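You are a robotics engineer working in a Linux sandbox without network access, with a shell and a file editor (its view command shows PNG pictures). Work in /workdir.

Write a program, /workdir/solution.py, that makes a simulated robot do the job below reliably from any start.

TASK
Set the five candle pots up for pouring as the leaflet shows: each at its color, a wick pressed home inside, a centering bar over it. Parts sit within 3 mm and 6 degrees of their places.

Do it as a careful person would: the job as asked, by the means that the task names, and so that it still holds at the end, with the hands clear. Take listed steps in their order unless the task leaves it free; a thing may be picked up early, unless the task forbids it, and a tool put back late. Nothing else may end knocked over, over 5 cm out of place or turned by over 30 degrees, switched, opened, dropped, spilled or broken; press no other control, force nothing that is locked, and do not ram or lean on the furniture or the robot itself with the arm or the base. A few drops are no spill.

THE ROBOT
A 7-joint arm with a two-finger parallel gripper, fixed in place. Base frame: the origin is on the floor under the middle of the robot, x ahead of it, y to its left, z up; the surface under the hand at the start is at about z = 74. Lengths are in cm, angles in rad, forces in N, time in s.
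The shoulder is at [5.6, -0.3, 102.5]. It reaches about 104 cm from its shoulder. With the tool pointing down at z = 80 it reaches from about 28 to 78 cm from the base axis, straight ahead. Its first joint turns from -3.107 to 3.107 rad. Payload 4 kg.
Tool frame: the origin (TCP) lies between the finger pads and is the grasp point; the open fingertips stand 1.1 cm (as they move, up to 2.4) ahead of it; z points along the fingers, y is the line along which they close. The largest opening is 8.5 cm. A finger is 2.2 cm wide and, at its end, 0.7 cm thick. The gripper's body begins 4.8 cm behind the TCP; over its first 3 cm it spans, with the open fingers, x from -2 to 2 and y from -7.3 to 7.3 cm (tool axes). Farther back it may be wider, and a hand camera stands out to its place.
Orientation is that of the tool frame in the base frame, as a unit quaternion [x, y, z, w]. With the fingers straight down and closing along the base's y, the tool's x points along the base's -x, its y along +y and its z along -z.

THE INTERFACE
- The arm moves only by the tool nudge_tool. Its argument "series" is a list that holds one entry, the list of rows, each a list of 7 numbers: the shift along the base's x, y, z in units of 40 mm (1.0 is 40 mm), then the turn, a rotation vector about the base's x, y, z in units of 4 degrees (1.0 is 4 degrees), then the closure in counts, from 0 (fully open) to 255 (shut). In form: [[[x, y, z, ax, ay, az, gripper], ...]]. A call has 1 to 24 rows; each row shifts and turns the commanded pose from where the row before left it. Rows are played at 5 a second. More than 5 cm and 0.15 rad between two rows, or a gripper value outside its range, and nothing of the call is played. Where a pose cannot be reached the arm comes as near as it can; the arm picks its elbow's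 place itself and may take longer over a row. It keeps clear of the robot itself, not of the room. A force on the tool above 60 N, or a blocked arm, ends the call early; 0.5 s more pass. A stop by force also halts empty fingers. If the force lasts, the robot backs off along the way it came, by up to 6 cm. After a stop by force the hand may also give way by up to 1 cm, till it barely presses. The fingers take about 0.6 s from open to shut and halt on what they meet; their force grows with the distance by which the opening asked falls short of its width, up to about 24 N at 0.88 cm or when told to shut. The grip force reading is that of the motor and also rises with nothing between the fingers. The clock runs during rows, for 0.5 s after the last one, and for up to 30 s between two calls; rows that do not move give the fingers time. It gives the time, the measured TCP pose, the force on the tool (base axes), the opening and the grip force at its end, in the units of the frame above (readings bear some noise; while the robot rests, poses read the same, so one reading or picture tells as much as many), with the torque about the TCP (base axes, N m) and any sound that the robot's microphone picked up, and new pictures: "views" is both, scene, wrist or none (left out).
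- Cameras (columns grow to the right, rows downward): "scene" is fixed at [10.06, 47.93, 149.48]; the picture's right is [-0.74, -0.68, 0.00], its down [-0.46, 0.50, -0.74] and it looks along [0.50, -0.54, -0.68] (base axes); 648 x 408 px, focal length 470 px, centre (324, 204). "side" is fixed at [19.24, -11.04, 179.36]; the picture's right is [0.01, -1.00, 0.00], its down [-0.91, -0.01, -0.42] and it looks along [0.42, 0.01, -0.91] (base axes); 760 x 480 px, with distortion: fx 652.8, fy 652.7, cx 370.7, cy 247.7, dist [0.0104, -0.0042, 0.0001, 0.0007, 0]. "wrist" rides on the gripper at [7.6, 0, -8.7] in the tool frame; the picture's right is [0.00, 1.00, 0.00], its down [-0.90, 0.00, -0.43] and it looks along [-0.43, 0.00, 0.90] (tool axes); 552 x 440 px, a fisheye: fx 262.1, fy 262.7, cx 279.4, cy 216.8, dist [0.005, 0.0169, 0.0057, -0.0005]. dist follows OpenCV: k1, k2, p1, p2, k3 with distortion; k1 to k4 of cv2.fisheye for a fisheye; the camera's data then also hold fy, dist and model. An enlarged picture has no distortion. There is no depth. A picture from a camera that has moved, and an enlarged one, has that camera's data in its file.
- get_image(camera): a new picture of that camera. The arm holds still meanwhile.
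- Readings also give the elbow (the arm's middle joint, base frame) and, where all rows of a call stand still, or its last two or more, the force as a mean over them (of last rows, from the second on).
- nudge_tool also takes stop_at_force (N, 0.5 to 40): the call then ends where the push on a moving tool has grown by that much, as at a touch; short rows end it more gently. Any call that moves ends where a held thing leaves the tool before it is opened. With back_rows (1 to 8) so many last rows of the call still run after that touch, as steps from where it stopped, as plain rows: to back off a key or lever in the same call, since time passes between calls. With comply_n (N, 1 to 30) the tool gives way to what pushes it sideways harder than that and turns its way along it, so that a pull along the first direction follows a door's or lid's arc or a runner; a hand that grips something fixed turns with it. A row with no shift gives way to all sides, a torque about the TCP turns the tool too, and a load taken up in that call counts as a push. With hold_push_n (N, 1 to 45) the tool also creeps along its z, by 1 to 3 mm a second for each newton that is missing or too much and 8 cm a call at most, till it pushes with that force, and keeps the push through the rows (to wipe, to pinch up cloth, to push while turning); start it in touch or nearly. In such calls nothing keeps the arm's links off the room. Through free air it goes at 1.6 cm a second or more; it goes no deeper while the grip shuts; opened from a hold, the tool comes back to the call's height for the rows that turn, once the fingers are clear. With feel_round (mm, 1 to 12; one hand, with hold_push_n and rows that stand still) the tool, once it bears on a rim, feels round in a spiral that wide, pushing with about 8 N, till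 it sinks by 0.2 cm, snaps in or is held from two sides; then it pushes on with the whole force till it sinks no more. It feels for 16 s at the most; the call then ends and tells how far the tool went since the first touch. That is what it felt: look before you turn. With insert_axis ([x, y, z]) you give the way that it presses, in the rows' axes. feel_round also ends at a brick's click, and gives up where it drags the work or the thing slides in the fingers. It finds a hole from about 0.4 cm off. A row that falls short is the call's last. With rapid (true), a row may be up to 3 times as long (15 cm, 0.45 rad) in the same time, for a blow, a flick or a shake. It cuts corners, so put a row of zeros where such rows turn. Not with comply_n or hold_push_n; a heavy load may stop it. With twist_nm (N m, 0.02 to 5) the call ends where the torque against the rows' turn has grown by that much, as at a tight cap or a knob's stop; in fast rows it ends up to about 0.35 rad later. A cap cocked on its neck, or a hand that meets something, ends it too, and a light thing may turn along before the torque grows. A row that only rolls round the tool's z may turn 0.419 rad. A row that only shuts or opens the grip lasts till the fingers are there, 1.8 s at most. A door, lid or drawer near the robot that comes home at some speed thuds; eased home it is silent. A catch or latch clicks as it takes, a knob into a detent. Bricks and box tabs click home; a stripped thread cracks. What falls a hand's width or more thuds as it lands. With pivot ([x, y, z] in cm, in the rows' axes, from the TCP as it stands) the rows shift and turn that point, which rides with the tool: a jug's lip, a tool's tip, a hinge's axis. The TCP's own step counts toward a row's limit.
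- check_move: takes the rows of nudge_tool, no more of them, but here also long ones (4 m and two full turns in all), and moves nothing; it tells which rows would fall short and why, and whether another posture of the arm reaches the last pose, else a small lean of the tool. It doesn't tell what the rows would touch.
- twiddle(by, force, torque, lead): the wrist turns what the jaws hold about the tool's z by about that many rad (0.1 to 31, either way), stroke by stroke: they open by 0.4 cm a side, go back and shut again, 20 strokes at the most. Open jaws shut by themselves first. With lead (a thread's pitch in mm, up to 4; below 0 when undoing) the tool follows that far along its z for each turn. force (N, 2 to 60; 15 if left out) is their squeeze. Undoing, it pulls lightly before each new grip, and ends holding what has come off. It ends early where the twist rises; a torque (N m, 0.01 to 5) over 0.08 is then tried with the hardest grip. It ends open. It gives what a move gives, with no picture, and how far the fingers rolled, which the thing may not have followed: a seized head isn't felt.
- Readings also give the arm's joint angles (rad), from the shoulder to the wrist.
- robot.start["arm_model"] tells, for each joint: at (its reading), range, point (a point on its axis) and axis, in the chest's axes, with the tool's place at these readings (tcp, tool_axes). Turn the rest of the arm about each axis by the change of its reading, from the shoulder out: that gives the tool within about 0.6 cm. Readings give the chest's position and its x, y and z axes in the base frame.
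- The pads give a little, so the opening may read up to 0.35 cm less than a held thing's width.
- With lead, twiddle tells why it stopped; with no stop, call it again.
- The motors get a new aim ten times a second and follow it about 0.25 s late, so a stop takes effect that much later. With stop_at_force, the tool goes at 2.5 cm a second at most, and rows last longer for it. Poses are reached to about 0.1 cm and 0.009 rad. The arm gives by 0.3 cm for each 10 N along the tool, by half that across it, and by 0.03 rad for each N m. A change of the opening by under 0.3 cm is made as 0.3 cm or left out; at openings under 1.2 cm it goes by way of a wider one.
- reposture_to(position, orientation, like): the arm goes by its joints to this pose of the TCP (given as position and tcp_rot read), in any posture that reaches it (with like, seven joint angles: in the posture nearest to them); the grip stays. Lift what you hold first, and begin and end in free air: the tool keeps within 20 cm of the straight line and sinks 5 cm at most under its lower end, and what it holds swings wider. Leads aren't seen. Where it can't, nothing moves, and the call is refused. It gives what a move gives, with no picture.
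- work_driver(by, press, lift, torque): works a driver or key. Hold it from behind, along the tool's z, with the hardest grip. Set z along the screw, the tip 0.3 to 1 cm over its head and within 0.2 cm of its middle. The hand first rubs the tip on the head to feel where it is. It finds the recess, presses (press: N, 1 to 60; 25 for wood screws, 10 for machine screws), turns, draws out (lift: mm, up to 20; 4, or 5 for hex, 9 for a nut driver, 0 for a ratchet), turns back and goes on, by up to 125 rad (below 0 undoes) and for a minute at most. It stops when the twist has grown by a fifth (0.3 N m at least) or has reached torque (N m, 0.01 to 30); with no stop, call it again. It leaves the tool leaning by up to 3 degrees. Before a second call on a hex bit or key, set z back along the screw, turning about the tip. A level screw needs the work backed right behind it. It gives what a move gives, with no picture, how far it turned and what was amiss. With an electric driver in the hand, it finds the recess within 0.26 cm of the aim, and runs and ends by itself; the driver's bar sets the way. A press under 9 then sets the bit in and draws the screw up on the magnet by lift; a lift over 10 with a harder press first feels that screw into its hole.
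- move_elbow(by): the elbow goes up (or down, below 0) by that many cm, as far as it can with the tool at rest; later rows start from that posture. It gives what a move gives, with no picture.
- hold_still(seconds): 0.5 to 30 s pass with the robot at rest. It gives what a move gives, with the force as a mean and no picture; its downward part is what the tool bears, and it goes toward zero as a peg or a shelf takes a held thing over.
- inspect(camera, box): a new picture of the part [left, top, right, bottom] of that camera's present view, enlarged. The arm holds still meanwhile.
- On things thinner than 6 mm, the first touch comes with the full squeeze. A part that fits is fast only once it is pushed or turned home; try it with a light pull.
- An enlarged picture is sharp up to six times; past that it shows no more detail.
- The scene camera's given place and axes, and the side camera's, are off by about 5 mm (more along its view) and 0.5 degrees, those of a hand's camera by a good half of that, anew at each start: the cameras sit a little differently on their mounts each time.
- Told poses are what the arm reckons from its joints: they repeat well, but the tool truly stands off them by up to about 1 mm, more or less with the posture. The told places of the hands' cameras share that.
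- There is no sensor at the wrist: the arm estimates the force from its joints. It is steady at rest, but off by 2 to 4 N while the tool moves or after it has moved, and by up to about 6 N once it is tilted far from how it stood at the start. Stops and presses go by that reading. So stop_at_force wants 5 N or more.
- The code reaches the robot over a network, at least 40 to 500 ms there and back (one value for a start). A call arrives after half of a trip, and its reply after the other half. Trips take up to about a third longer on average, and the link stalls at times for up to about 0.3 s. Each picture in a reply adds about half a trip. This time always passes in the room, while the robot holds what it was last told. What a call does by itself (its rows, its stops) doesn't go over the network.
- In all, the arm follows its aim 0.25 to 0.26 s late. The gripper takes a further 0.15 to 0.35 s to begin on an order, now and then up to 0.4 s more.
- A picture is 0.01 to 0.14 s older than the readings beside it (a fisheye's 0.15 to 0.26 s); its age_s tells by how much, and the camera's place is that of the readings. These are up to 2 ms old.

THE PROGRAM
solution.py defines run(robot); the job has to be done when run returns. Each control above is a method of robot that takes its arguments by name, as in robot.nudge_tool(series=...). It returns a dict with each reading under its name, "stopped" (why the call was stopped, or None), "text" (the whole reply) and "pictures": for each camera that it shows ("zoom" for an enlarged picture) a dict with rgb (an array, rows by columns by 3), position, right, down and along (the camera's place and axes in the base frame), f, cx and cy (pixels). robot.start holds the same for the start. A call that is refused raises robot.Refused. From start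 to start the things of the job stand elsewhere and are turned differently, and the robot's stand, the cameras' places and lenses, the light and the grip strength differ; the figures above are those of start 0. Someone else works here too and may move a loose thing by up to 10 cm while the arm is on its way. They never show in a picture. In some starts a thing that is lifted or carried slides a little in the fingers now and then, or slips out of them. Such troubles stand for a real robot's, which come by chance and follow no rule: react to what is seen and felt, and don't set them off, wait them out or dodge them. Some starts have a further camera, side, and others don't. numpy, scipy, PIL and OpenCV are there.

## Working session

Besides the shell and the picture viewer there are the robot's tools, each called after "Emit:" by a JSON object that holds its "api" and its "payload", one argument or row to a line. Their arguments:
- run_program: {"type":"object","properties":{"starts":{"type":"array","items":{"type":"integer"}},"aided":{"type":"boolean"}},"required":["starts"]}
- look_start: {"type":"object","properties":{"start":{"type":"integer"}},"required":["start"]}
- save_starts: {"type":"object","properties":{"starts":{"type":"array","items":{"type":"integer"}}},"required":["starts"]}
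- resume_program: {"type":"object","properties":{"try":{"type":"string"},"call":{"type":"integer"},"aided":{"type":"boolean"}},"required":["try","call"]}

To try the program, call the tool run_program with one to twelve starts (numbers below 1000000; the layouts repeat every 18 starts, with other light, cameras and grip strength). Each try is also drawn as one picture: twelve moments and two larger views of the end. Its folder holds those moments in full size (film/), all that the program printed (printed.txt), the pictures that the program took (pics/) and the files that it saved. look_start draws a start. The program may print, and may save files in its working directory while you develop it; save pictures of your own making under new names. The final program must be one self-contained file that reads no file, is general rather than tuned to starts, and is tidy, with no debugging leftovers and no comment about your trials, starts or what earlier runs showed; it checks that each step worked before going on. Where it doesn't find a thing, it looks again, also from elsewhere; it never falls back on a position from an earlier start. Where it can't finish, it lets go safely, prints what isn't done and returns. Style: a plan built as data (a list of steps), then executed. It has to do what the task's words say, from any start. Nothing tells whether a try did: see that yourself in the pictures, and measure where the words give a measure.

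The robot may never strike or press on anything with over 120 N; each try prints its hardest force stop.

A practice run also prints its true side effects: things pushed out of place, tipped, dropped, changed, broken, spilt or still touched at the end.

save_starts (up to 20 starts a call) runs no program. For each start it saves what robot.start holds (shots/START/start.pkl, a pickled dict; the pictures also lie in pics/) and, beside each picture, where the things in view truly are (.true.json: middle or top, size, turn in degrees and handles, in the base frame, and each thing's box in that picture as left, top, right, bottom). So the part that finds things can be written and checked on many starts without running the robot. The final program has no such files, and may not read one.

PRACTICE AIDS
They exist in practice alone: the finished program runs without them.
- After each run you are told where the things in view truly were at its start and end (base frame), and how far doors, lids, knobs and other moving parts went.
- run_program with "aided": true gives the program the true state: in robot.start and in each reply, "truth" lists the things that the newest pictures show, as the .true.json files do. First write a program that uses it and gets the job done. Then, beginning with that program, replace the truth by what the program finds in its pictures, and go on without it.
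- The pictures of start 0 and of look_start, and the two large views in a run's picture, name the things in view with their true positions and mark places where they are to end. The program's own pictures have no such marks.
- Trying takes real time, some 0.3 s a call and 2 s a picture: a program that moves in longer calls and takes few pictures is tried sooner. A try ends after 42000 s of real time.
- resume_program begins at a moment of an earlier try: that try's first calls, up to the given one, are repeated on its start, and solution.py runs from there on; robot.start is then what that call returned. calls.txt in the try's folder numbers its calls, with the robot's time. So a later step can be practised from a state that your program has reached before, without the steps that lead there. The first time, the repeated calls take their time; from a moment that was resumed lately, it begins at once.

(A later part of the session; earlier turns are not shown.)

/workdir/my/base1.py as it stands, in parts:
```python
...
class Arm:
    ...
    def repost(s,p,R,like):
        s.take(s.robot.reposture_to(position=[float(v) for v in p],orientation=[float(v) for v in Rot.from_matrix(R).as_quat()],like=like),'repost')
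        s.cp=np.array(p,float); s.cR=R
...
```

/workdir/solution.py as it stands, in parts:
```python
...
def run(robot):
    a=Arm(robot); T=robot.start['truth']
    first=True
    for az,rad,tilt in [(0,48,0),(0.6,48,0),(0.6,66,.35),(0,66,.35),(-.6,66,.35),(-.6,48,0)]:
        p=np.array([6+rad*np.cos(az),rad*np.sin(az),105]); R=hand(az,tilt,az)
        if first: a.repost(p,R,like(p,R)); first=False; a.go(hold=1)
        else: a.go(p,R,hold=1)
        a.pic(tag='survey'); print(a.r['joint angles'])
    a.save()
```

Emit:
{"api": "run_program", "payload": {
  "starts": [18,19,20,21,22,23,24,25,26],
  "aided": true
}}

```text
start 18: the program ran to its end; ended at 21 s after 13 calls; force stops 0; side effects: none; picture: runs/008_start18/film.png
truly, at the start (base frame, cm): red candle pot middle [77.6, 29.6, 77.1], turned 59.0 degrees; centering bar middle [45.1, -27.8, 74.7], turned -28.0 degrees; cream candle pot middle [67.4, 23.0, 77.1], turned 137.0 degrees; centering bar middle [52.5, -35.8, 74.7], turned -59.0 degrees; teal candle pot middle [46.2, 19.5, 77.1], turned -29.0 degrees; centering bar middle [70.2, -29.7, 74.7], turned 84.0 degrees; yellow candle pot middle [70.0, 11.3, 77.1], turned -116.0 degrees; centering bar middle [64.3, -54.2, 74.7], turned -155.0 degrees; blue candle pot middle [53.0, 29.3, 77.1], turned 149.0 degrees; centering bar middle [58.9, -46.7, 74.7], turned -176.0 degrees; tabbed wick middle [69.4, 1.1, 79.5], turned -80.0 degrees; tabbed wick middle [70.3, -4.1, 79.5], turned -80.0 degrees; tabbed wick middle [71.3, -9.2, 79.5], turned -80.0 degrees; tabbed wick middle [72.2, -14.3, 79.5], turned -80.0 degrees; tabbed wick middle [73.2, -19.4, 79.5], turned -80.0 degrees
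truly, at the end (base frame, cm): red candle pot middle [77.6, 29.6, 77.1], turned 59.0 degrees; centering bar middle [45.1, -27.8, 74.7], turned -28.0 degrees; cream candle pot middle [67.4, 23.0, 77.1], turned 137.0 degrees; centering bar middle [52.5, -35.8, 74.7], turned -59.0 degrees; teal candle pot middle [46.2, 19.5, 77.1], turned -29.0 degrees; centering bar middle [70.2, -29.7, 74.7], turned 84.0 degrees; yellow candle pot middle [70.0, 11.3, 77.1], turned -116.0 degrees; centering bar middle [64.3, -54.2, 74.7], turned -155.0 degrees; blue candle pot middle [53.0, 29.3, 77.1], turned 149.0 degrees; centering bar middle [58.9, -46.7, 74.7], turned -176.0 degrees; tabbed wick middle [69.4, 1.1, 79.5], turned -80.0 degrees; tabbed wick middle [70.3, -4.1, 79.5], turned -80.0 degrees; tabbed wick middle [71.3, -9.2, 79.5], turned -80.0 degrees; tabbed wick middle [72.2, -14.3, 79.5], turned -80.0 degrees; tabbed wick middle [73.2, -19.4, 79.5], turned -80.0 degrees; wick stand middle [71.3, -9.2, 74.8], turned -80.0 degrees
repost {'time_s': 7.3, 'position': [54.02, 0.02, 104.97], 'tcp_rot': [1.0, 0.001, 0.0, 0.001], 'force': [0.3, 0.2, 0.9], 'moment': [-0.07, 0.09, -0.01], 'width': 8.53, 'finger_force': 0.1}
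[0.0, 0.414, 0.005, 1.318, 0.0, 1.408, 0.003]
[0.459, 0.429, -0.225, 1.307, 0.096, 1.417, -0.08]
[0.501, 0.621, -0.201, 1.051, 0.147, 1.131, -0.084]
[-0.024, 0.609, -0.038, 1.058, 0.021, 1.124, -0.007]
[-0.539, 0.611, 0.133, 1.052, -0.099, 1.138, 0.063]
[-0.513, 0.414, 0.14, 1.319, -0.052, 1.412, 0.051]

start 19: the program ran to its end; ended at 23 s after 13 calls; force stops 0; side effects: none; picture: runs/008_start19/film.png
truly, at the start (base frame, cm): red candle pot middle [74.6, 43.2, 77.1], turned -84.0 degrees; centering bar middle [40.4, -7.0, 74.7], turned 78.0 degrees; cream candle pot middle [73.3, 34.2, 77.1], turned -55.0 degrees; centering bar middle [63.8, -20.6, 74.7], turned -115.0 degrees; teal candle pot middle [47.6, 32.2, 77.1], turned -46.0 degrees; centering bar middle [73.1, -25.5, 74.7], turned -137.0 degrees; yellow candle pot middle [71.0, 22.8, 77.1], turned -78.0 degrees; centering bar middle [45.9, -25.9, 74.7], turned -97.0 degrees; blue candle pot middle [63.8, 42.0, 77.1], turned 116.0 degrees; centering bar middle [61.9, -30.3, 74.7], turned 19.0 degrees; tabbed wick middle [74.3, 11.1, 79.5], turned -94.0 degrees; tabbed wick middle [73.9, 6.0, 79.5], turned -94.0 degrees; tabbed wick middle [73.5, 0.8, 79.5], turned -94.0 degrees; tabbed wick middle [73.2, -4.4, 79.5], turned -94.0 degrees; tabbed wick middle [72.8, -9.6, 79.5], turned -94.0 degrees
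truly, at the end (base frame, cm): red candle pot middle [74.6, 43.2, 77.1], turned -84.0 degrees; centering bar middle [40.4, -7.0, 74.7], turned 78.0 degrees; cream candle pot middle [73.3, 34.2, 77.1], turned -55.0 degrees; centering bar middle [63.8, -20.6, 74.7], turned -115.0 degrees; teal candle pot middle [47.6, 32.2, 77.1], turned -46.0 degrees; centering bar middle [73.1, -25.5, 74.7], turned -137.0 degrees; yellow candle pot middle [71.0, 22.8, 77.1], turned -78.0 degrees; centering bar middle [45.9, -25.9, 74.7], turned -97.0 degrees; blue candle pot middle [63.8, 42.0, 77.1], turned 116.0 degrees; centering bar middle [61.9, -30.3, 74.7], turned 19.0 degrees; tabbed wick middle [74.3, 11.1, 79.5], turned -94.0 degrees; tabbed wick middle [73.9, 6.0, 79.5], turned -94.0 degrees; tabbed wick middle [73.5, 0.8, 79.5], turned -94.0 degrees; tabbed wick middle [73.2, -4.4, 79.5], turned -94.0 degrees; tabbed wick middle [72.8, -9.6, 79.5], turned -94.0 degrees
repost {'time_s': 7.2, 'position': [54.03, -0.01, 105.0], 'tcp_rot': [1.0, 0.002, 0.0, -0.002], 'force': [-0.2, 1.0, 0.0], 'moment': [-0.1, -0.01, 0.06], 'width': 8.53, 'finger_force': 0.1}
[0.017, 0.414, 0.033, 1.316, -0.016, 1.41, 0.021]
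[0.473, 0.428, -0.199, 1.309, 0.082, 1.414, -0.065]
[0.513, 0.623, -0.178, 1.042, 0.129, 1.14, -0.073]
[-0.024, 0.611, -0.042, 1.052, 0.028, 1.129, -0.014]
[-0.539, 0.609, 0.129, 1.058, -0.093, 1.129, 0.056]
[-0.517, 0.41, 0.134, 1.325, -0.051, 1.407, 0.047]

start 20: the program ran to its end; ended at 22 s after 13 calls; force stops 0; side effects: none; picture: runs/008_start20/film.png
truly, at the start (base frame, cm): red candle pot middle [82.4, 33.2, 77.1], turned 41.0 degrees; centering bar middle [48.8, -13.0, 74.7], turned -105.0 degrees; cream candle pot middle [72.6, 26.8, 77.1], turned -80.0 degrees; centering bar middle [64.9, -30.4, 74.7], turned 70.0 degrees; teal candle pot middle [60.4, 21.6, 77.1], turned 91.0 degrees; centering bar middle [76.8, -33.2, 74.7], turned -37.0 degrees; yellow candle pot middle [72.2, 15.4, 77.1], turned -60.0 degrees; centering bar middle [42.5, -38.7, 74.7], turned -23.0 degrees; blue candle pot middle [46.0, 25.3, 77.1], turned -17.0 degrees; centering bar middle [56.6, -38.1, 74.7], turned 86.0 degrees; tabbed wick middle [73.5, 2.6, 79.5], turned -105.0 degrees; tabbed wick middle [72.2, -2.4, 79.5], turned -105.0 degrees; tabbed wick middle [70.8, -7.4, 79.5], turned -105.0 degrees; tabbed wick middle [69.5, -12.4, 79.5], turned -105.0 degrees; tabbed wick middle [68.1, -17.4, 79.5], turned -105.0 degrees; wick stand middle [70.8, -7.4, 74.8], turned -105.0 degrees
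truly, at the end (base frame, cm): red candle pot middle [82.4, 33.2, 77.1], turned 41.0 degrees; centering bar middle [48.8, -13.0, 74.7], turned -105.0 degrees; cream candle pot middle [72.6, 26.8, 77.1], turned -80.0 degrees; centering bar middle [64.9, -30.4, 74.7], turned 70.0 degrees; teal candle pot middle [60.4, 21.6, 77.1], turned 91.0 degrees; centering bar middle [76.8, -33.2, 74.7], turned -37.0 degrees; yellow candle pot middle [72.2, 15.4, 77.1], turned -60.0 degrees; centering bar middle [42.5, -38.7, 74.7], turned -23.0 degrees; blue candle pot middle [46.0, 25.3, 77.1], turned -17.0 degrees; centering bar middle [56.6, -38.1, 74.7], turned 86.0 degrees; tabbed wick middle [73.5, 2.6, 79.5], turned -105.0 degrees; tabbed wick middle [72.2, -2.4, 79.5], turned -105.0 degrees; tabbed wick middle [70.8, -7.4, 79.5], turned -105.0 degrees; tabbed wick middle [69.5, -12.4, 79.5], turned -105.0 degrees; tabbed wick middle [68.1, -17.4, 79.5], turned -105.0 degrees; wick stand middle [70.8, -7.4, 74.8], turned -105.0 degrees
repost {'time_s': 7.9, 'position': [53.99, 0.03, 105.02], 'tcp_rot': [1.0, 0.001, 0.0, -0.002], 'force': [0.3, 1.8, -0.3], 'moment': [-0.27, -0.21, -0.06], 'width': 8.53, 'finger_force': 0.0}
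[-0.021, 0.415, -0.028, 1.316, 0.009, 1.41, -0.003]
[0.44, 0.431, -0.253, 1.311, 0.106, 1.414, -0.087]
[0.487, 0.623, -0.225, 1.049, 0.164, 1.134, -0.094]
[-0.035, 0.607, -0.061, 1.061, 0.038, 1.122, -0.014]
[-0.548, 0.607, 0.113, 1.059, -0.082, 1.127, 0.054]
[-0.531, 0.412, 0.117, 1.323, -0.051, 1.408, 0.051]

start 21: the program ran to its end; ended at 25 s after 13 calls; force stops 0; side effects: none; picture: runs/008_start21/film.png
truly, at the start (base frame, cm): red candle pot middle [69.0, 22.5, 77.1], turned 79.0 degrees; centering bar middle [42.8, -37.9, 74.7], turned -130.0 degrees; cream candle pot middle [71.6, 13.7, 77.1], turned -85.0 degrees; centering bar middle [62.7, -40.9, 74.7], turned -109.0 degrees; teal candle pot middle [45.8, -0.2, 77.1], turned 16.0 degrees; centering bar middle [74.5, -32.5, 74.7], turned 71.0 degrees; yellow candle pot middle [76.4, 4.9, 77.1], turned -79.0 degrees; centering bar middle [52.1, -42.8, 74.7], turned -89.0 degrees; blue candle pot middle [41.3, 10.3, 77.1], turned -85.0 degrees; centering bar middle [71.2, -49.8, 74.7], turned 105.0 degrees; tabbed wick middle [73.3, -3.3, 79.5], turned -98.0 degrees; tabbed wick middle [72.6, -8.5, 79.5], turned -98.0 degrees; tabbed wick middle [71.9, -13.6, 79.5], turned -98.0 degrees; tabbed wick middle [71.2, -18.8, 79.5], turned -98.0 degrees; tabbed wick middle [70.4, -23.9, 79.5], turned -98.0 degrees
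truly, at the end (base frame, cm): red candle pot middle [69.0, 22.5, 77.1], turned 79.0 degrees; centering bar middle [42.8, -37.9, 74.7], turned -130.0 degrees; cream candle pot middle [71.6, 13.7, 77.1], turned -85.0 degrees; centering bar middle [62.7, -40.9, 74.7], turned -109.0 degrees; teal candle pot middle [45.8, -0.2, 77.1], turned 16.0 degrees; centering bar middle [74.5, -32.5, 74.7], turned 71.0 degrees; yellow candle pot middle [76.4, 4.9, 77.1], turned -79.0 degrees; centering bar middle [52.1, -42.8, 74.7], turned -89.0 degrees; blue candle pot middle [41.3, 10.3, 77.1], turned -85.0 degrees; centering bar middle [71.2, -49.8, 74.7], turned 105.0 degrees; tabbed wick middle [73.3, -3.3, 79.5], turned -98.0 degrees; tabbed wick middle [72.6, -8.5, 79.5], turned -98.0 degrees; tabbed wick middle [71.9, -13.6, 79.5], turned -98.0 degrees; tabbed wick middle [71.2, -18.8, 79.5], turned -98.0 degrees; tabbed wick middle [70.4, -23.9, 79.5], turned -98.0 degrees; wick stand middle [71.9, -13.6, 74.8], turned -98.0 degrees
repost {'time_s': 8.0, 'position': [53.94, -0.03, 104.98], 'tcp_rot': [1.0, -0.001, 0.0, -0.002], 'force': [-1.8, 1.0, -1.4], 'moment': [-0.02, -0.36, 0.09], 'width': 8.51, 'finger_force': 0.2}
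[0.01, 0.414, 0.026, 1.319, -0.014, 1.408, 0.012]
[0.468, 0.428, -0.206, 1.311, 0.087, 1.412, -0.073]
[0.506, 0.625, -0.187, 1.04, 0.133, 1.143, -0.073]
[-0.014, 0.609, -0.021, 1.054, 0.014, 1.129, -0.003]
[-0.532, 0.611, 0.147, 1.054, -0.108, 1.134, 0.068]
[-0.508, 0.412, 0.152, 1.325, -0.063, 1.408, 0.058]

start 22: the program ran to its end; ended at 27 s after 13 calls; force stops 0; side effects: none; picture: runs/008_start22/film.png
truly, at the start (base frame, cm): red candle pot middle [68.8, 35.8, 77.1], turned 142.0 degrees; centering bar middle [51.5, -30.0, 74.7], turned -18.0 degrees; cream candle pot middle [71.6, 25.0, 77.1], turned 55.0 degrees; centering bar middle [61.9, -31.8, 74.7], turned -114.0 degrees; teal candle pot middle [58.8, 25.2, 77.1], turned 25.0 degrees; centering bar middle [70.0, -32.1, 74.7], turned 175.0 degrees; yellow candle pot middle [73.8, 15.6, 77.1], turned -140.0 degrees; centering bar middle [68.3, -49.5, 74.7], turned 93.0 degrees; blue candle pot middle [57.8, 41.2, 77.1], turned -112.0 degrees; centering bar middle [50.1, -44.5, 74.7], turned 45.0 degrees; tabbed wick middle [72.5, 6.6, 79.5], turned -90.0 degrees; tabbed wick middle [72.6, 1.4, 79.5], turned -90.0 degrees; tabbed wick middle [72.6, -3.8, 79.5], turned -90.0 degrees; tabbed wick middle [72.6, -9.0, 79.5], turned -90.0 degrees; tabbed wick middle [72.7, -14.2, 79.5], turned -90.0 degrees
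truly, at the end (base frame, cm): red candle pot middle [68.8, 35.8, 77.1], turned 142.0 degrees; centering bar middle [51.5, -30.0, 74.7], turned -18.0 degrees; cream candle pot middle [71.6, 25.0, 77.1], turned 55.0 degrees; centering bar middle [61.9, -31.8, 74.7], turned -114.0 degrees; teal candle pot middle [58.8, 25.2, 77.1], turned 25.0 degrees; centering bar middle [70.0, -32.1, 74.7], turned 175.0 degrees; yellow candle pot middle [73.8, 15.6, 77.1], turned -140.0 degrees; centering bar middle [68.3, -49.5, 74.7], turned 93.0 degrees; blue candle pot middle [57.8, 41.2, 77.1], turned -112.0 degrees; centering bar middle [50.1, -44.5, 74.7], turned 45.0 degrees; tabbed wick middle [72.5, 6.6, 79.5], turned -90.0 degrees; tabbed wick middle [72.6, 1.4, 79.5], turned -90.0 degrees; tabbed wick middle [72.6, -3.8, 79.5], turned -90.0 degrees; tabbed wick middle [72.6, -9.0, 79.5], turned -90.0 degrees; tabbed wick middle [72.7, -14.2, 79.5], turned -90.0 degrees
repost {'time_s': 8.0, 'position': [53.98, 0.04, 105.01], 'tcp_rot': [1.0, -0.001, 0.0, -0.001], 'force': [1.4, 0.7, 0.4], 'moment': [-0.04, 0.33, 0.09], 'width': 8.53, 'finger_force': 0.0}
[0.01, 0.414, 0.023, 1.318, -0.01, 1.41, 0.01]
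[0.468, 0.428, -0.209, 1.311, 0.091, 1.412, -0.072]
[0.508, 0.621, -0.187, 1.047, 0.136, 1.133, -0.079]
[-0.014, 0.609, -0.023, 1.054, 0.016, 1.127, -0.007]
[-0.536, 0.609, 0.145, 1.056, -0.11, 1.133, 0.068]
[-0.508, 0.414, 0.152, 1.319, -0.061, 1.414, 0.054]

start 23: the program ran to its end; ended at 21 s after 13 calls; force stops 0; side effects: none; picture: runs/008_start23/film.png
truly, at the start (base frame, cm): red candle pot middle [81.1, 30.3, 77.1], turned -88.0 degrees; centering bar middle [52.3, -33.3, 74.7], turned 12.0 degrees; cream candle pot middle [70.1, 28.7, 77.1], turned -88.0 degrees; centering bar middle [73.2, -22.8, 74.7], turned -65.0 degrees; teal candle pot middle [38.0, 21.5, 77.1], turned 126.0 degrees; centering bar middle [69.5, -35.2, 74.7], turned 6.0 degrees; yellow candle pot middle [68.4, 14.9, 77.1], turned 153.0 degrees; centering bar middle [48.7, -52.4, 74.7], turned -129.0 degrees; blue candle pot middle [66.5, 37.3, 77.1], turned -49.0 degrees; centering bar middle [66.9, -49.3, 74.7], turned -46.0 degrees; tabbed wick middle [69.3, 6.8, 79.5], turned -92.0 degrees; tabbed wick middle [69.1, 1.6, 79.5], turned -92.0 degrees; tabbed wick middle [68.9, -3.6, 79.5], turned -92.0 degrees; tabbed wick middle [68.7, -8.8, 79.5], turned -92.0 degrees; tabbed wick middle [68.5, -14.0, 79.5], turned -92.0 degrees
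truly, at the end (base frame, cm): red candle pot middle [81.1, 30.3, 77.1], turned -88.0 degrees; centering bar middle [52.3, -33.3, 74.7], turned 12.0 degrees; cream candle pot middle [70.1, 28.7, 77.1], turned -88.0 degrees; centering bar middle [73.2, -22.8, 74.7], turned -65.0 degrees; teal candle pot middle [38.0, 21.5, 77.1], turned 126.0 degrees; centering bar middle [69.5, -35.2, 74.7], turned 6.0 degrees; yellow candle pot middle [68.4, 14.9, 77.1], turned 153.0 degrees; centering bar middle [48.7, -52.4, 74.7], turned -129.0 degrees; blue candle pot middle [66.5, 37.3, 77.1], turned -49.0 degrees; centering bar middle [66.9, -49.3, 74.7], turned -46.0 degrees; tabbed wick middle [69.3, 6.8, 79.5], turned -92.0 degrees; tabbed wick middle [69.1, 1.6, 79.5], turned -92.0 degrees; tabbed wick middle [68.9, -3.6, 79.5], turned -92.0 degrees; tabbed wick middle [68.7, -8.8, 79.5], turned -92.0 degrees; tabbed wick middle [68.5, -14.0, 79.5], turned -92.0 degrees; wick stand middle [68.9, -3.6, 74.8], turned -92.0 degrees
repost {'time_s': 7.9, 'position': [53.99, -0.02, 104.99], 'tcp_rot': [1.0, 0.001, 0.001, -0.002], 'force': [0.7, -0.7, -0.9], 'moment': [0.34, 0.12, -0.01], 'width': 8.51, 'finger_force': 0.1}
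[0.0, 0.412, 0.007, 1.321, -0.005, 1.405, 0.01]
[0.461, 0.429, -0.222, 1.309, 0.094, 1.415, -0.08]
[0.503, 0.625, -0.197, 1.044, 0.145, 1.138, -0.084]
[-0.017, 0.607, -0.031, 1.058, 0.024, 1.126, -0.012]
[-0.539, 0.609, 0.134, 1.056, -0.103, 1.133, 0.065]
[-0.511, 0.414, 0.141, 1.319, -0.054, 1.412, 0.051]

start 24: the program ran to its end; ended at 23 s after 13 calls; force stops 0; side effects: none; picture: runs/008_start24/film.png
truly, at the start (base frame, cm): red candle pot middle [76.8, 26.9, 77.1], turned 80.0 degrees; centering bar middle [45.4, -41.5, 74.7], turned 96.0 degrees; cream candle pot middle [82.0, 18.6, 77.1], turned -5.0 degrees; centering bar middle [48.6, -31.4, 74.7], turned 164.0 degrees; teal candle pot middle [45.5, 8.0, 77.1], turned 112.0 degrees; centering bar middle [73.7, -33.1, 74.7], turned -115.0 degrees; yellow candle pot middle [67.6, 16.9, 77.1], turned -112.0 degrees; centering bar middle [58.8, -41.2, 74.7], turned -26.0 degrees; blue candle pot middle [56.4, 33.6, 77.1], turned -177.0 degrees; centering bar middle [52.6, -54.4, 74.7], turned 80.0 degrees; tabbed wick middle [72.2, 2.7, 79.5], turned -87.0 degrees; tabbed wick middle [72.5, -2.5, 79.5], turned -87.0 degrees; tabbed wick middle [72.8, -7.6, 79.5], turned -87.0 degrees; tabbed wick middle [73.1, -12.8, 79.5], turned -87.0 degrees; tabbed wick middle [73.4, -18.0, 79.5], turned -87.0 degrees
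truly, at the end (base frame, cm): red candle pot middle [76.8, 26.9, 77.1], turned 80.0 degrees; centering bar middle [45.4, -41.5, 74.7], turned 96.0 degrees; cream candle pot middle [82.0, 18.6, 77.1], turned -5.0 degrees; centering bar middle [48.6, -31.4, 74.7], turned 164.0 degrees; teal candle pot middle [45.5, 8.0, 77.1], turned 112.0 degrees; centering bar middle [73.7, -33.1, 74.7], turned -115.0 degrees; yellow candle pot middle [67.6, 16.9, 77.1], turned -112.0 degrees; centering bar middle [58.8, -41.2, 74.7], turned -26.0 degrees; blue candle pot middle [56.4, 33.6, 77.1], turned -177.0 degrees; centering bar middle [52.6, -54.4, 74.7], turned 80.0 degrees; tabbed wick middle [72.2, 2.7, 79.5], turned -87.0 degrees; tabbed wick middle [72.5, -2.5, 79.5], turned -87.0 degrees; tabbed wick middle [72.8, -7.6, 79.5], turned -87.0 degrees; tabbed wick middle [73.1, -12.8, 79.5], turned -87.0 degrees; tabbed wick middle [73.4, -18.0, 79.5], turned -87.0 degrees
repost {'time_s': 7.9, 'position': [53.96, -0.05, 104.97], 'tcp_rot': [1.0, -0.001, 0.002, -0.001], 'force': [1.2, -0.9, 0.1], 'moment': [0.1, 0.42, -0.16], 'width': 8.52, 'finger_force': 0.0}
[0.014, 0.41, 0.03, 1.323, -0.012, 1.403, 0.012]
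[0.476, 0.429, -0.202, 1.307, 0.089, 1.417, -0.077]
[0.506, 0.621, -0.185, 1.044, 0.127, 1.138, -0.073]
[-0.012, 0.611, -0.019, 1.051, 0.012, 1.133, 0.0]
[-0.534, 0.607, 0.147, 1.058, -0.113, 1.131, 0.073]
[-0.529, 0.412, 0.117, 1.319, -0.045, 1.412, 0.044]

start 25: the program ran to its end; ended at 22 s after 13 calls; force stops 0; side effects: none; picture: runs/008_start25/film.png
truly, at the start (base frame, cm): red candle pot middle [76.8, 41.0, 77.1], turned -97.0 degrees; centering bar middle [39.4, -8.6, 74.7], turned -122.0 degrees; cream candle pot middle [67.9, 33.9, 77.1], turned -82.0 degrees; centering bar middle [44.9, -26.0, 74.7], turned -161.0 degrees; teal candle pot middle [45.1, 22.6, 77.1], turned -121.0 degrees; centering bar middle [76.2, -17.8, 74.7], turned 170.0 degrees; yellow candle pot middle [70.3, 23.6, 77.1], turned 68.0 degrees; centering bar middle [59.3, -38.1, 74.7], turned -98.0 degrees; blue candle pot middle [57.7, 44.4, 77.1], turned 57.0 degrees; centering bar middle [77.3, -39.2, 74.7], turned 71.0 degrees; tabbed wick middle [69.3, 8.6, 79.5], turned -79.0 degrees; tabbed wick middle [70.3, 3.5, 79.5], turned -79.0 degrees; tabbed wick middle [71.3, -1.6, 79.5], turned -79.0 degrees; tabbed wick middle [72.3, -6.7, 79.5], turned -79.0 degrees; tabbed wick middle [73.2, -11.8, 79.5], turned -79.0 degrees
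truly, at the end (base frame, cm): red candle pot middle [76.8, 41.0, 77.1], turned -97.0 degrees; centering bar middle [39.4, -8.6, 74.7], turned -122.0 degrees; cream candle pot middle [67.9, 33.9, 77.1], turned -82.0 degrees; centering bar middle [44.9, -26.0, 74.7], turned -161.0 degrees; teal candle pot middle [45.1, 22.6, 77.1], turned -121.0 degrees; centering bar middle [76.2, -17.8, 74.7], turned 170.0 degrees; yellow candle pot middle [70.3, 23.6, 77.1], turned 68.0 degrees; centering bar middle [59.3, -38.1, 74.7], turned -98.0 degrees; blue candle pot middle [57.7, 44.4, 77.1], turned 57.0 degrees; centering bar middle [77.3, -39.2, 74.7], turned 71.0 degrees; tabbed wick middle [69.3, 8.6, 79.5], turned -79.0 degrees; tabbed wick middle [70.3, 3.5, 79.5], turned -79.0 degrees; tabbed wick middle [71.3, -1.6, 79.5], turned -79.0 degrees; tabbed wick middle [72.3, -6.7, 79.5], turned -79.0 degrees; tabbed wick middle [73.2, -11.8, 79.5], turned -79.0 degrees
repost {'time_s': 7.8, 'position': [54.02, -0.04, 105.06], 'tcp_rot': [1.0, -0.001, 0.001, -0.003], 'force': [0.1, 2.7, -1.5], 'moment': [-0.44, 0.12, -0.1], 'width': 8.52, 'finger_force': 0.0}
[0.014, 0.414, 0.033, 1.318, -0.017, 1.408, 0.017]
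[0.476, 0.426, -0.199, 1.311, 0.086, 1.414, -0.073]
[0.511, 0.623, -0.18, 1.042, 0.129, 1.141, -0.072]
[-0.012, 0.609, -0.017, 1.056, 0.007, 1.127, 0.002]
[-0.546, 0.609, 0.119, 1.058, -0.086, 1.129, 0.054]
[-0.527, 0.412, 0.124, 1.321, -0.049, 1.41, 0.049]

start 26: the program ran to its end; ended at 26 s after 13 calls; force stops 0; side effects: none; picture: runs/008_start26/film.png
truly, at the start (base frame, cm): red candle pot middle [79.5, 38.0, 77.1], turned -45.0 degrees; centering bar middle [47.0, -29.6, 74.7], turned -87.0 degrees; cream candle pot middle [74.7, 21.9, 77.1], turned -142.0 degrees; centering bar middle [73.5, -21.9, 74.7], turned 3.0 degrees; teal candle pot middle [50.8, 25.1, 77.1], turned 99.0 degrees; centering bar middle [72.3, -39.5, 74.7], turned 122.0 degrees; yellow candle pot middle [76.7, 10.1, 77.1], turned -179.0 degrees; centering bar middle [54.4, -40.5, 74.7], turned 161.0 degrees; blue candle pot middle [42.4, 35.0, 77.1], turned 161.0 degrees; centering bar middle [60.3, -52.9, 74.7], turned 43.0 degrees; tabbed wick middle [68.9, 4.6, 79.5], turned -89.0 degrees; tabbed wick middle [69.0, -0.6, 79.5], turned -89.0 degrees; tabbed wick middle [69.1, -5.8, 79.5], turned -89.0 degrees; tabbed wick middle [69.2, -11.0, 79.5], turned -89.0 degrees; tabbed wick middle [69.4, -16.2, 79.5], turned -89.0 degrees
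truly, at the end (base frame, cm): red candle pot middle [79.5, 38.0, 77.1], turned -45.0 degrees; centering bar middle [47.0, -29.6, 74.7], turned -87.0 degrees; cream candle pot middle [74.7, 21.9, 77.1], turned -142.0 degrees; centering bar middle [73.5, -21.9, 74.7], turned 3.0 degrees; teal candle pot middle [50.8, 25.1, 77.1], turned 99.0 degrees; centering bar middle [72.3, -39.5, 74.7], turned 122.0 degrees; yellow candle pot middle [76.7, 10.1, 77.1], turned -179.0 degrees; centering bar middle [54.4, -40.5, 74.7], turned 161.0 degrees; blue candle pot middle [42.4, 35.0, 77.1], turned 161.0 degrees; centering bar middle [60.3, -52.9, 74.7], turned 43.0 degrees; tabbed wick middle [68.9, 4.6, 79.5], turned -89.0 degrees; tabbed wick middle [69.0, -0.6, 79.5], turned -89.0 degrees; tabbed wick middle [69.1, -5.8, 79.5], turned -89.0 degrees; tabbed wick middle [69.2, -11.0, 79.5], turned -89.0 degrees; tabbed wick middle [69.4, -16.2, 79.5], turned -89.0 degrees; wick stand middle [69.1, -5.8, 74.8], turned -89.0 degrees
repost {'time_s': 7.3, 'position': [53.98, 0.02, 104.97], 'tcp_rot': [1.0, -0.001, 0.0, 0.003], 'force': [0.6, -0.7, 1.7], 'moment': [0.21, -0.05, 0.03], 'width': 8.53, 'finger_force': 0.0}
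[-0.005, 0.415, -0.007, 1.318, 0.007, 1.41, -0.005]
[0.452, 0.431, -0.236, 1.309, 0.099, 1.415, -0.082]
[0.497, 0.625, -0.209, 1.042, 0.155, 1.141, -0.086]
[-0.03, 0.613, -0.047, 1.051, 0.026, 1.131, -0.01]
[-0.543, 0.611, 0.126, 1.054, -0.093, 1.134, 0.059]
[-0.522, 0.41, 0.129, 1.325, -0.052, 1.405, 0.052]
```

```bash
cd /workdir && sed -i "s/; print(a.r\['joint angles'\])//; s/,'repost')/)/" solution.py my/base1.py
```

```text
(no output)
```

Emit:
{"api": "run_program", "payload": {
  "starts": [27,28,29,30,31,32,33,34,35],
  "aided": true
}}

```text
start 27: the program ran to its end; ended at 22 s after 13 calls; force stops 0; side effects: none; picture: runs/009_start27/film.png
truly, at the start (base frame, cm): red candle pot middle [80.9, 41.4, 77.1], turned 65.0 degrees; centering bar middle [44.1, -24.5, 74.7], turned -31.0 degrees; cream candle pot middle [66.6, 35.7, 77.1], turned -82.0 degrees; centering bar middle [64.7, -19.2, 74.7], turned -159.0 degrees; teal candle pot middle [50.4, 37.6, 77.1], turned -43.0 degrees; centering bar middle [72.7, -18.8, 74.7], turned -115.0 degrees; yellow candle pot middle [74.5, 24.5, 77.1], turned -69.0 degrees; centering bar middle [59.1, -31.8, 74.7], turned -90.0 degrees; blue candle pot middle [54.0, 47.4, 77.1], turned -3.0 degrees; centering bar middle [61.1, -46.9, 74.7], turned 79.0 degrees; tabbed wick middle [68.2, 13.4, 79.5], turned -88.0 degrees; tabbed wick middle [68.4, 8.2, 79.5], turned -88.0 degrees; tabbed wick middle [68.5, 3.0, 79.5], turned -88.0 degrees; tabbed wick middle [68.7, -2.2, 79.5], turned -88.0 degrees; tabbed wick middle [68.8, -7.4, 79.5], turned -88.0 degrees; wick stand middle [68.5, 3.0, 74.8], turned -88.0 degrees
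truly, at the end (base frame, cm): red candle pot middle [80.9, 41.4, 77.1], turned 65.0 degrees; centering bar middle [44.1, -24.5, 74.7], turned -31.0 degrees; cream candle pot middle [66.6, 35.7, 77.1], turned -82.0 degrees; centering bar middle [64.7, -19.2, 74.7], turned -159.0 degrees; teal candle pot middle [50.4, 37.6, 77.1], turned -43.0 degrees; centering bar middle [72.7, -18.8, 74.7], turned -115.0 degrees; yellow candle pot middle [74.5, 24.5, 77.1], turned -69.0 degrees; centering bar middle [59.1, -31.8, 74.7], turned -90.0 degrees; blue candle pot middle [54.0, 47.4, 77.1], turned -3.0 degrees; centering bar middle [61.1, -46.9, 74.7], turned 79.0 degrees; tabbed wick middle [68.2, 13.4, 79.5], turned -88.0 degrees; tabbed wick middle [68.4, 8.2, 79.5], turned -88.0 degrees; tabbed wick middle [68.5, 3.0, 79.5], turned -88.0 degrees; tabbed wick middle [68.7, -2.2, 79.5], turned -88.0 degrees; tabbed wick middle [68.8, -7.4, 79.5], turned -88.0 degrees

start 28: the program ran to its end; ended at 23 s after 13 calls; force stops 0; side effects: none; picture: runs/009_start28/film.png
truly, at the start (base frame, cm): red candle pot middle [75.6, 26.2, 77.1], turned 7.0 degrees; centering bar middle [46.4, -35.3, 74.7], turned 75.0 degrees; cream candle pot middle [73.1, 17.9, 77.1], turned 103.0 degrees; centering bar middle [60.7, -39.0, 74.7], turned -155.0 degrees; teal candle pot middle [56.8, 16.2, 77.1], turned 146.0 degrees; centering bar middle [72.3, -40.6, 74.7], turned 1.0 degrees; yellow candle pot middle [71.7, 4.7, 77.1], turned -79.0 degrees; centering bar middle [49.9, -48.0, 74.7], turned -112.0 degrees; blue candle pot middle [62.0, 28.1, 77.1], turned 81.0 degrees; centering bar middle [57.9, -54.3, 74.7], turned 141.0 degrees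; tabbed wick middle [72.6, -4.4, 79.5], turned -102.0 degrees; tabbed wick middle [71.5, -9.5, 79.5], turned -102.0 degrees; tabbed wick middle [70.4, -14.6, 79.5], turned -102.0 degrees; tabbed wick middle [69.3, -19.6, 79.5], turned -102.0 degrees; tabbed wick middle [68.3, -24.7, 79.5], turned -102.0 degrees; wick stand middle [70.4, -14.6, 74.8], turned -102.0 degrees
truly, at the end (base frame, cm): red candle pot middle [75.6, 26.2, 77.1], turned 7.0 degrees; centering bar middle [46.4, -35.3, 74.7], turned 75.0 degrees; cream candle pot middle [73.1, 17.9, 77.1], turned 103.0 degrees; centering bar middle [60.7, -39.0, 74.7], turned -155.0 degrees; teal candle pot middle [56.8, 16.2, 77.1], turned 146.0 degrees; centering bar middle [72.3, -40.6, 74.7], turned 1.0 degrees; yellow candle pot middle [71.7, 4.7, 77.1], turned -79.0 degrees; centering bar middle [49.9, -48.0, 74.7], turned -112.0 degrees; blue candle pot middle [62.0, 28.1, 77.1], turned 81.0 degrees; centering bar middle [57.9, -54.3, 74.7], turned 141.0 degrees; tabbed wick middle [72.6, -4.4, 79.5], turned -102.0 degrees; tabbed wick middle [71.5, -9.5, 79.5], turned -102.0 degrees; tabbed wick middle [70.4, -14.6, 79.5], turned -102.0 degrees; tabbed wick middle [69.3, -19.6, 79.5], turned -102.0 degrees; tabbed wick middle [68.3, -24.7, 79.5], turned -102.0 degrees; wick stand middle [70.4, -14.6, 74.8], turned -102.0 degrees

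start 29: the program ran to its end; ended at 24 s after 13 calls; force stops 0; side effects: none; picture: runs/009_start29/film.png
truly, at the start (base frame, cm): red candle pot middle [69.0, 38.8, 77.1], turned 107.0 degrees; centering bar middle [43.8, -23.1, 74.7], turned 113.0 degrees; cream candle pot middle [72.0, 22.1, 77.1], turned -34.0 degrees; centering bar middle [69.4, -29.4, 74.7], turned 0.0 degrees; teal candle pot middle [49.9, 18.7, 77.1], turned -127.0 degrees; centering bar middle [67.5, -46.6, 74.7], turned -66.0 degrees; yellow candle pot middle [76.9, 10.0, 77.1], turned -12.0 degrees; centering bar middle [41.2, -38.9, 74.7], turned 101.0 degrees; blue candle pot middle [55.9, 38.2, 77.1], turned -1.0 degrees; centering bar middle [48.4, -45.2, 74.7], turned 52.0 degrees; tabbed wick middle [75.0, -0.9, 79.5], turned -92.0 degrees; tabbed wick middle [74.8, -6.1, 79.5], turned -92.0 degrees; tabbed wick middle [74.6, -11.3, 79.5], turned -92.0 degrees; tabbed wick middle [74.4, -16.5, 79.5], turned -92.0 degrees; tabbed wick middle [74.2, -21.7, 79.5], turned -92.0 degrees; wick stand middle [74.6, -11.3, 74.8], turned -92.0 degrees
truly, at the end (base frame, cm): red candle pot middle [69.0, 38.8, 77.1], turned 107.0 degrees; centering bar middle [43.8, -23.1, 74.7], turned 113.0 degrees; cream candle pot middle [72.0, 22.1, 77.1], turned -34.0 degrees; centering bar middle [69.4, -29.4, 74.7], turned 0.0 degrees; teal candle pot middle [49.9, 18.7, 77.1], turned -127.0 degrees; centering bar middle [67.5, -46.6, 74.7], turned -66.0 degrees; yellow candle pot middle [76.9, 10.0, 77.1], turned -12.0 degrees; centering bar middle [41.2, -38.9, 74.7], turned 101.0 degrees; blue candle pot middle [55.9, 38.2, 77.1], turned -1.0 degrees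; centering bar middle [48.4, -45.2, 74.7], turned 52.0 degrees; tabbed wick middle [75.0, -0.9, 79.5], turned -92.0 degrees; tabbed wick middle [74.8, -6.1, 79.5], turned -92.0 degrees; tabbed wick middle [74.6, -11.3, 79.5], turned -92.0 degrees; tabbed wick middle [74.4, -16.5, 79.5], turned -92.0 degrees; tabbed wick middle [74.2, -21.7, 79.5], turned -92.0 degrees; wick stand middle [74.6, -11.3, 74.8], turned -92.0 degrees

start 30: the program ran to its end; ended at 26 s after 13 calls; force stops 0; side effects: none; picture: runs/009_start30/film.png
truly, at the start (base frame, cm): red candle pot middle [57.7, 34.2, 77.1], turned 118.0 degrees; centering bar middle [43.5, -29.4, 74.7], turned 88.0 degrees; cream candle pot middle [69.7, 16.9, 77.1], turned -2.0 degrees; centering bar middle [66.5, -39.6, 74.7], turned 126.0 degrees; teal candle pot middle [36.8, 14.0, 77.1], turned -9.0 degrees; centering bar middle [74.6, -41.1, 74.7], turned 89.0 degrees; yellow candle pot middle [70.4, 7.7, 77.1], turned -91.0 degrees; centering bar middle [53.7, -50.8, 74.7], turned 143.0 degrees; blue candle pot middle [47.7, 24.9, 77.1], turned 104.0 degrees; centering bar middle [64.5, -52.2, 74.7], turned -88.0 degrees; tabbed wick middle [72.3, -2.9, 79.5], turned -94.0 degrees; tabbed wick middle [72.0, -8.1, 79.5], turned -94.0 degrees; tabbed wick middle [71.7, -13.2, 79.5], turned -94.0 degrees; tabbed wick middle [71.4, -18.4, 79.5], turned -94.0 degrees; tabbed wick middle [71.0, -23.6, 79.5], turned -94.0 degrees; wick stand middle [71.7, -13.2, 74.8], turned -94.0 degrees
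truly, at the end (base frame, cm): red candle pot middle [57.7, 34.2, 77.1], turned 118.0 degrees; centering bar middle [43.5, -29.4, 74.7], turned 88.0 degrees; cream candle pot middle [69.7, 16.9, 77.1], turned -2.0 degrees; centering bar middle [66.5, -39.6, 74.7], turned 126.0 degrees; teal candle pot middle [36.8, 14.0, 77.1], turned -9.0 degrees; centering bar middle [74.6, -41.1, 74.7], turned 89.0 degrees; yellow candle pot middle [70.4, 7.7, 77.1], turned -91.0 degrees; centering bar middle [53.7, -50.8, 74.7], turned 143.0 degrees; blue candle pot middle [47.7, 24.9, 77.1], turned 104.0 degrees; centering bar middle [64.5, -52.2, 74.7], turned -88.0 degrees; tabbed wick middle [72.3, -2.9, 79.5], turned -94.0 degrees; tabbed wick middle [72.0, -8.1, 79.5], turned -94.0 degrees; tabbed wick middle [71.7, -13.2, 79.5], turned -94.0 degrees; tabbed wick middle [71.4, -18.4, 79.5], turned -94.0 degrees; tabbed wick middle [71.0, -23.6, 79.5], turned -94.0 degrees; wick stand middle [71.7, -13.2, 74.8], turned -94.0 degrees

start 31: the program ran to its end; ended at 21 s after 13 calls; force stops 0; side effects: none; picture: runs/009_start31/film.png
truly, at the start (base frame, cm): red candle pot middle [73.7, 37.9, 77.1], turned 20.0 degrees; centering bar middle [47.9, -29.7, 74.7], turned -12.0 degrees; cream candle pot middle [70.4, 28.6, 77.1], turned -93.0 degrees; centering bar middle [70.1, -29.2, 74.7], turned 20.0 degrees; teal candle pot middle [61.0, 34.7, 77.1], turned -113.0 degrees; centering bar middle [79.0, -19.7, 74.7], turned 133.0 degrees; yellow candle pot middle [72.0, 21.0, 77.1], turned -90.0 degrees; centering bar middle [57.1, -30.4, 74.7], turned 107.0 degrees; blue candle pot middle [52.0, 30.6, 77.1], turned -156.0 degrees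; centering bar middle [65.4, -46.3, 74.7], turned 33.0 degrees; tabbed wick middle [73.7, 13.8, 79.5], turned -83.0 degrees; tabbed wick middle [74.3, 8.6, 79.5], turned -83.0 degrees; tabbed wick middle [74.9, 3.5, 79.5], turned -83.0 degrees; tabbed wick middle [75.6, -1.7, 79.5], turned -83.0 degrees; tabbed wick middle [76.2, -6.8, 79.5], turned -83.0 degrees; wick stand middle [74.9, 3.5, 74.8], turned -83.0 degrees
truly, at the end (base frame, cm): red candle pot middle [73.7, 37.9, 77.1], turned 20.0 degrees; centering bar middle [47.9, -29.7, 74.7], turned -12.0 degrees; cream candle pot middle [70.4, 28.6, 77.1], turned -93.0 degrees; centering bar middle [70.1, -29.2, 74.7], turned 20.0 degrees; teal candle pot middle [61.0, 34.7, 77.1], turned -113.0 degrees; centering bar middle [79.0, -19.7, 74.7], turned 133.0 degrees; yellow candle pot middle [72.0, 21.0, 77.1], turned -90.0 degrees; centering bar middle [57.1, -30.4, 74.7], turned 107.0 degrees; blue candle pot middle [52.0, 30.6, 77.1], turned -156.0 degrees; centering bar middle [65.4, -46.3, 74.7], turned 33.0 degrees; tabbed wick middle [73.7, 13.8, 79.5], turned -83.0 degrees; tabbed wick middle [74.3, 8.6, 79.5], turned -83.0 degrees; tabbed wick middle [74.9, 3.5, 79.5], turned -83.0 degrees; tabbed wick middle [75.6, -1.7, 79.5], turned -83.0 degrees; tabbed wick middle [76.2, -6.8, 79.5], turned -83.0 degrees

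start 32: the program ran to its end; ended at 26 s after 13 calls; force stops 0; side effects: none; picture: runs/009_start32/film.png
truly, at the start (base frame, cm): red candle pot middle [64.0, 37.2, 77.1], turned -173.0 degrees; centering bar middle [47.4, -9.8, 74.7], turned -31.0 degrees; cream candle pot middle [73.1, 35.4, 77.1], turned 116.0 degrees; centering bar middle [62.7, -27.3, 74.7], turned -81.0 degrees; teal candle pot middle [49.4, 39.9, 77.1], turned -171.0 degrees; centering bar middle [78.3, -13.0, 74.7], turned 118.0 degrees; yellow candle pot middle [71.0, 25.8, 77.1], turned -102.0 degrees; centering bar middle [50.8, -25.6, 74.7], turned -159.0 degrees; blue candle pot middle [57.1, 50.8, 77.1], turned 38.0 degrees; centering bar middle [74.2, -29.3, 74.7], turned 65.0 degrees; tabbed wick middle [71.3, 16.3, 79.5], turned -85.0 degrees; tabbed wick middle [71.8, 11.1, 79.5], turned -85.0 degrees; tabbed wick middle [72.2, 5.9, 79.5], turned -85.0 degrees; tabbed wick middle [72.7, 0.7, 79.5], turned -85.0 degrees; tabbed wick middle [73.1, -4.4, 79.5], turned -85.0 degrees; wick stand middle [72.2, 5.9, 74.8], turned -85.0 degrees
truly, at the end (base frame, cm): red candle pot middle [64.0, 37.2, 77.1], turned -173.0 degrees; centering bar middle [47.4, -9.8, 74.7], turned -31.0 degrees; cream candle pot middle [73.1, 35.4, 77.1], turned 116.0 degrees; centering bar middle [62.7, -27.3, 74.7], turned -81.0 degrees; teal candle pot middle [49.4, 39.9, 77.1], turned -171.0 degrees; centering bar middle [78.3, -13.0, 74.7], turned 118.0 degrees; yellow candle pot middle [71.0, 25.8, 77.1], turned -102.0 degrees; centering bar middle [50.8, -25.6, 74.7], turned -159.0 degrees; blue candle pot middle [57.1, 50.8, 77.1], turned 38.0 degrees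; centering bar middle [74.2, -29.3, 74.7], turned 65.0 degrees; tabbed wick middle [71.3, 16.3, 79.5], turned -85.0 degrees; tabbed wick middle [71.8, 11.1, 79.5], turned -85.0 degrees; tabbed wick middle [72.2, 5.9, 79.5], turned -85.0 degrees; tabbed wick middle [72.7, 0.7, 79.5], turned -85.0 degrees; tabbed wick middle [73.1, -4.4, 79.5], turned -85.0 degrees

start 33: the program ran to its end; ended at 22 s after 13 calls; force stops 0; side effects: none; picture: runs/009_start33/film.png
truly, at the start (base frame, cm): red candle pot middle [86.4, 33.3, 77.1], turned -63.0 degrees; centering bar middle [45.4, -21.7, 74.7], turned 174.0 degrees; cream candle pot middle [66.4, 20.0, 77.1], turned -157.0 degrees; centering bar middle [65.2, -36.5, 74.7], turned 6.0 degrees; teal candle pot middle [56.7, 20.0, 77.1], turned -112.0 degrees; centering bar middle [80.6, -34.8, 74.7], turned 138.0 degrees; yellow candle pot middle [71.2, 6.3, 77.1], turned -85.0 degrees; centering bar middle [43.2, -37.2, 74.7], turned 172.0 degrees; blue candle pot middle [46.6, 37.2, 77.1], turned 108.0 degrees; centering bar middle [70.8, -51.6, 74.7], turned -37.0 degrees; tabbed wick middle [71.9, -1.8, 79.5], turned -87.0 degrees; tabbed wick middle [72.2, -7.0, 79.5], turned -87.0 degrees; tabbed wick middle [72.5, -12.2, 79.5], turned -87.0 degrees; tabbed wick middle [72.8, -17.4, 79.5], turned -87.0 degrees; tabbed wick middle [73.1, -22.5, 79.5], turned -87.0 degrees; wick stand middle [72.5, -12.2, 74.8], turned -87.0 degrees
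truly, at the end (base frame, cm): red candle pot middle [86.4, 33.3, 77.1], turned -63.0 degrees; centering bar middle [45.4, -21.7, 74.7], turned 174.0 degrees; cream candle pot middle [66.4, 20.0, 77.1], turned -157.0 degrees; centering bar middle [65.2, -36.5, 74.7], turned 6.0 degrees; teal candle pot middle [56.7, 20.0, 77.1], turned -112.0 degrees; centering bar middle [80.6, -34.8, 74.7], turned 138.0 degrees; yellow candle pot middle [71.2, 6.3, 77.1], turned -85.0 degrees; centering bar middle [43.2, -37.2, 74.7], turned 172.0 degrees; blue candle pot middle [46.6, 37.2, 77.1], turned 108.0 degrees; centering bar middle [70.8, -51.6, 74.7], turned -37.0 degrees; tabbed wick middle [71.9, -1.8, 79.5], turned -87.0 degrees; tabbed wick middle [72.2, -7.0, 79.5], turned -87.0 degrees; tabbed wick middle [72.5, -12.2, 79.5], turned -87.0 degrees; tabbed wick middle [72.8, -17.4, 79.5], turned -87.0 degrees; tabbed wick middle [73.1, -22.5, 79.5], turned -87.0 degrees; wick stand middle [72.5, -12.2, 74.8], turned -87.0 degrees

start 34: the program ran to its end; ended at 22 s after 13 calls; force stops 0; side effects: none; picture: runs/009_start34/film.png
truly, at the start (base frame, cm): red candle pot middle [81.0, 27.2, 77.1], turned 153.0 degrees; centering bar middle [57.4, -38.7, 74.7], turned 80.0 degrees; cream candle pot middle [67.2, 23.5, 77.1], turned 159.0 degrees; centering bar middle [66.1, -33.0, 74.7], turned -93.0 degrees; teal candle pot middle [47.4, 17.3, 77.1], turned 39.0 degrees; centering bar middle [72.4, -39.0, 74.7], turned 68.0 degrees; yellow candle pot middle [73.5, 7.1, 77.1], turned 112.0 degrees; centering bar middle [43.5, -47.4, 74.7], turned -103.0 degrees; blue candle pot middle [53.4, 34.5, 77.1], turned -47.0 degrees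; centering bar middle [69.1, -55.6, 74.7], turned 5.0 degrees; tabbed wick middle [71.5, -0.8, 79.5], turned -88.0 degrees; tabbed wick middle [71.6, -6.0, 79.5], turned -88.0 degrees; tabbed wick middle [71.8, -11.2, 79.5], turned -88.0 degrees; tabbed wick middle [72.0, -16.4, 79.5], turned -88.0 degrees; tabbed wick middle [72.1, -21.6, 79.5], turned -88.0 degrees
truly, at the end (base frame, cm): red candle pot middle [81.0, 27.2, 77.1], turned 153.0 degrees; centering bar middle [57.4, -38.7, 74.7], turned 80.0 degrees; cream candle pot middle [67.2, 23.5, 77.1], turned 159.0 degrees; centering bar middle [66.1, -33.0, 74.7], turned -93.0 degrees; teal candle pot middle [47.4, 17.3, 77.1], turned 39.0 degrees; centering bar middle [72.4, -39.0, 74.7], turned 68.0 degrees; yellow candle pot middle [73.5, 7.1, 77.1], turned 112.0 degrees; centering bar middle [43.5, -47.4, 74.7], turned -103.0 degrees; blue candle pot middle [53.4, 34.5, 77.1], turned -47.0 degrees; centering bar middle [69.1, -55.6, 74.7], turned 5.0 degrees; tabbed wick middle [71.5, -0.8, 79.5], turned -88.0 degrees; tabbed wick middle [71.6, -6.0, 79.5], turned -88.0 degrees; tabbed wick middle [71.8, -11.2, 79.5], turned -88.0 degrees; tabbed wick middle [72.0, -16.4, 79.5], turned -88.0 degrees; tabbed wick middle [72.1, -21.6, 79.5], turned -88.0 degrees; wick stand middle [71.8, -11.2, 74.8], turned -88.0 degrees

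start 35: the program ran to its end; ended at 28 s after 13 calls; force stops 0; side effects: none; picture: runs/009_start35/film.png
truly, at the start (base frame, cm): red candle pot middle [82.6, 43.6, 77.1], turned 84.0 degrees; centering bar middle [52.4, -33.3, 74.7], turned -159.0 degrees; cream candle pot middle [71.6, 26.3, 77.1], turned 46.0 degrees; centering bar middle [44.9, -27.9, 74.7], turned 5.0 degrees; teal candle pot middle [48.3, 26.5, 77.1], turned -67.0 degrees; centering bar middle [69.8, -31.4, 74.7], turned 55.0 degrees; yellow candle pot middle [71.1, 15.9, 77.1], turned 140.0 degrees; centering bar middle [50.5, -45.0, 74.7], turned -64.0 degrees; blue candle pot middle [50.5, 41.6, 77.1], turned -41.0 degrees; centering bar middle [74.5, -49.1, 74.7], turned 172.0 degrees; tabbed wick middle [70.1, 6.8, 79.5], turned -74.0 degrees; tabbed wick middle [71.5, 1.8, 79.5], turned -74.0 degrees; tabbed wick middle [72.9, -3.2, 79.5], turned -74.0 degrees; tabbed wick middle [74.4, -8.2, 79.5], turned -74.0 degrees; tabbed wick middle [75.8, -13.2, 79.5], turned -74.0 degrees; wick stand middle [72.9, -3.2, 74.8], turned -74.0 degrees
truly, at the end (base frame, cm): red candle pot middle [82.6, 43.6, 77.1], turned 84.0 degrees; centering bar middle [52.4, -33.3, 74.7], turned -159.0 degrees; cream candle pot middle [71.6, 26.3, 77.1], turned 46.0 degrees; centering bar middle [44.9, -27.9, 74.7], turned 5.0 degrees; teal candle pot middle [48.3, 26.5, 77.1], turned -67.0 degrees; centering bar middle [69.8, -31.4, 74.7], turned 55.0 degrees; yellow candle pot middle [71.1, 15.9, 77.1], turned 140.0 degrees; centering bar middle [50.5, -45.0, 74.7], turned -64.0 degrees; blue candle pot middle [50.5, 41.6, 77.1], turned -41.0 degrees; centering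 bar middle [74.5, -49.1, 74.7], turned 172.0 degrees; tabbed wick middle [70.1, 6.8, 79.5], turned -74.0 degrees; tabbed wick middle [71.5, 1.8, 79.5], turned -74.0 degrees; tabbed wick middle [72.9, -3.2, 79.5], turned -74.0 degrees; tabbed wick middle [74.4, -8.2, 79.5], turned -74.0 degrees; tabbed wick middle [75.8, -13.2, 79.5], turned -74.0 degrees
```

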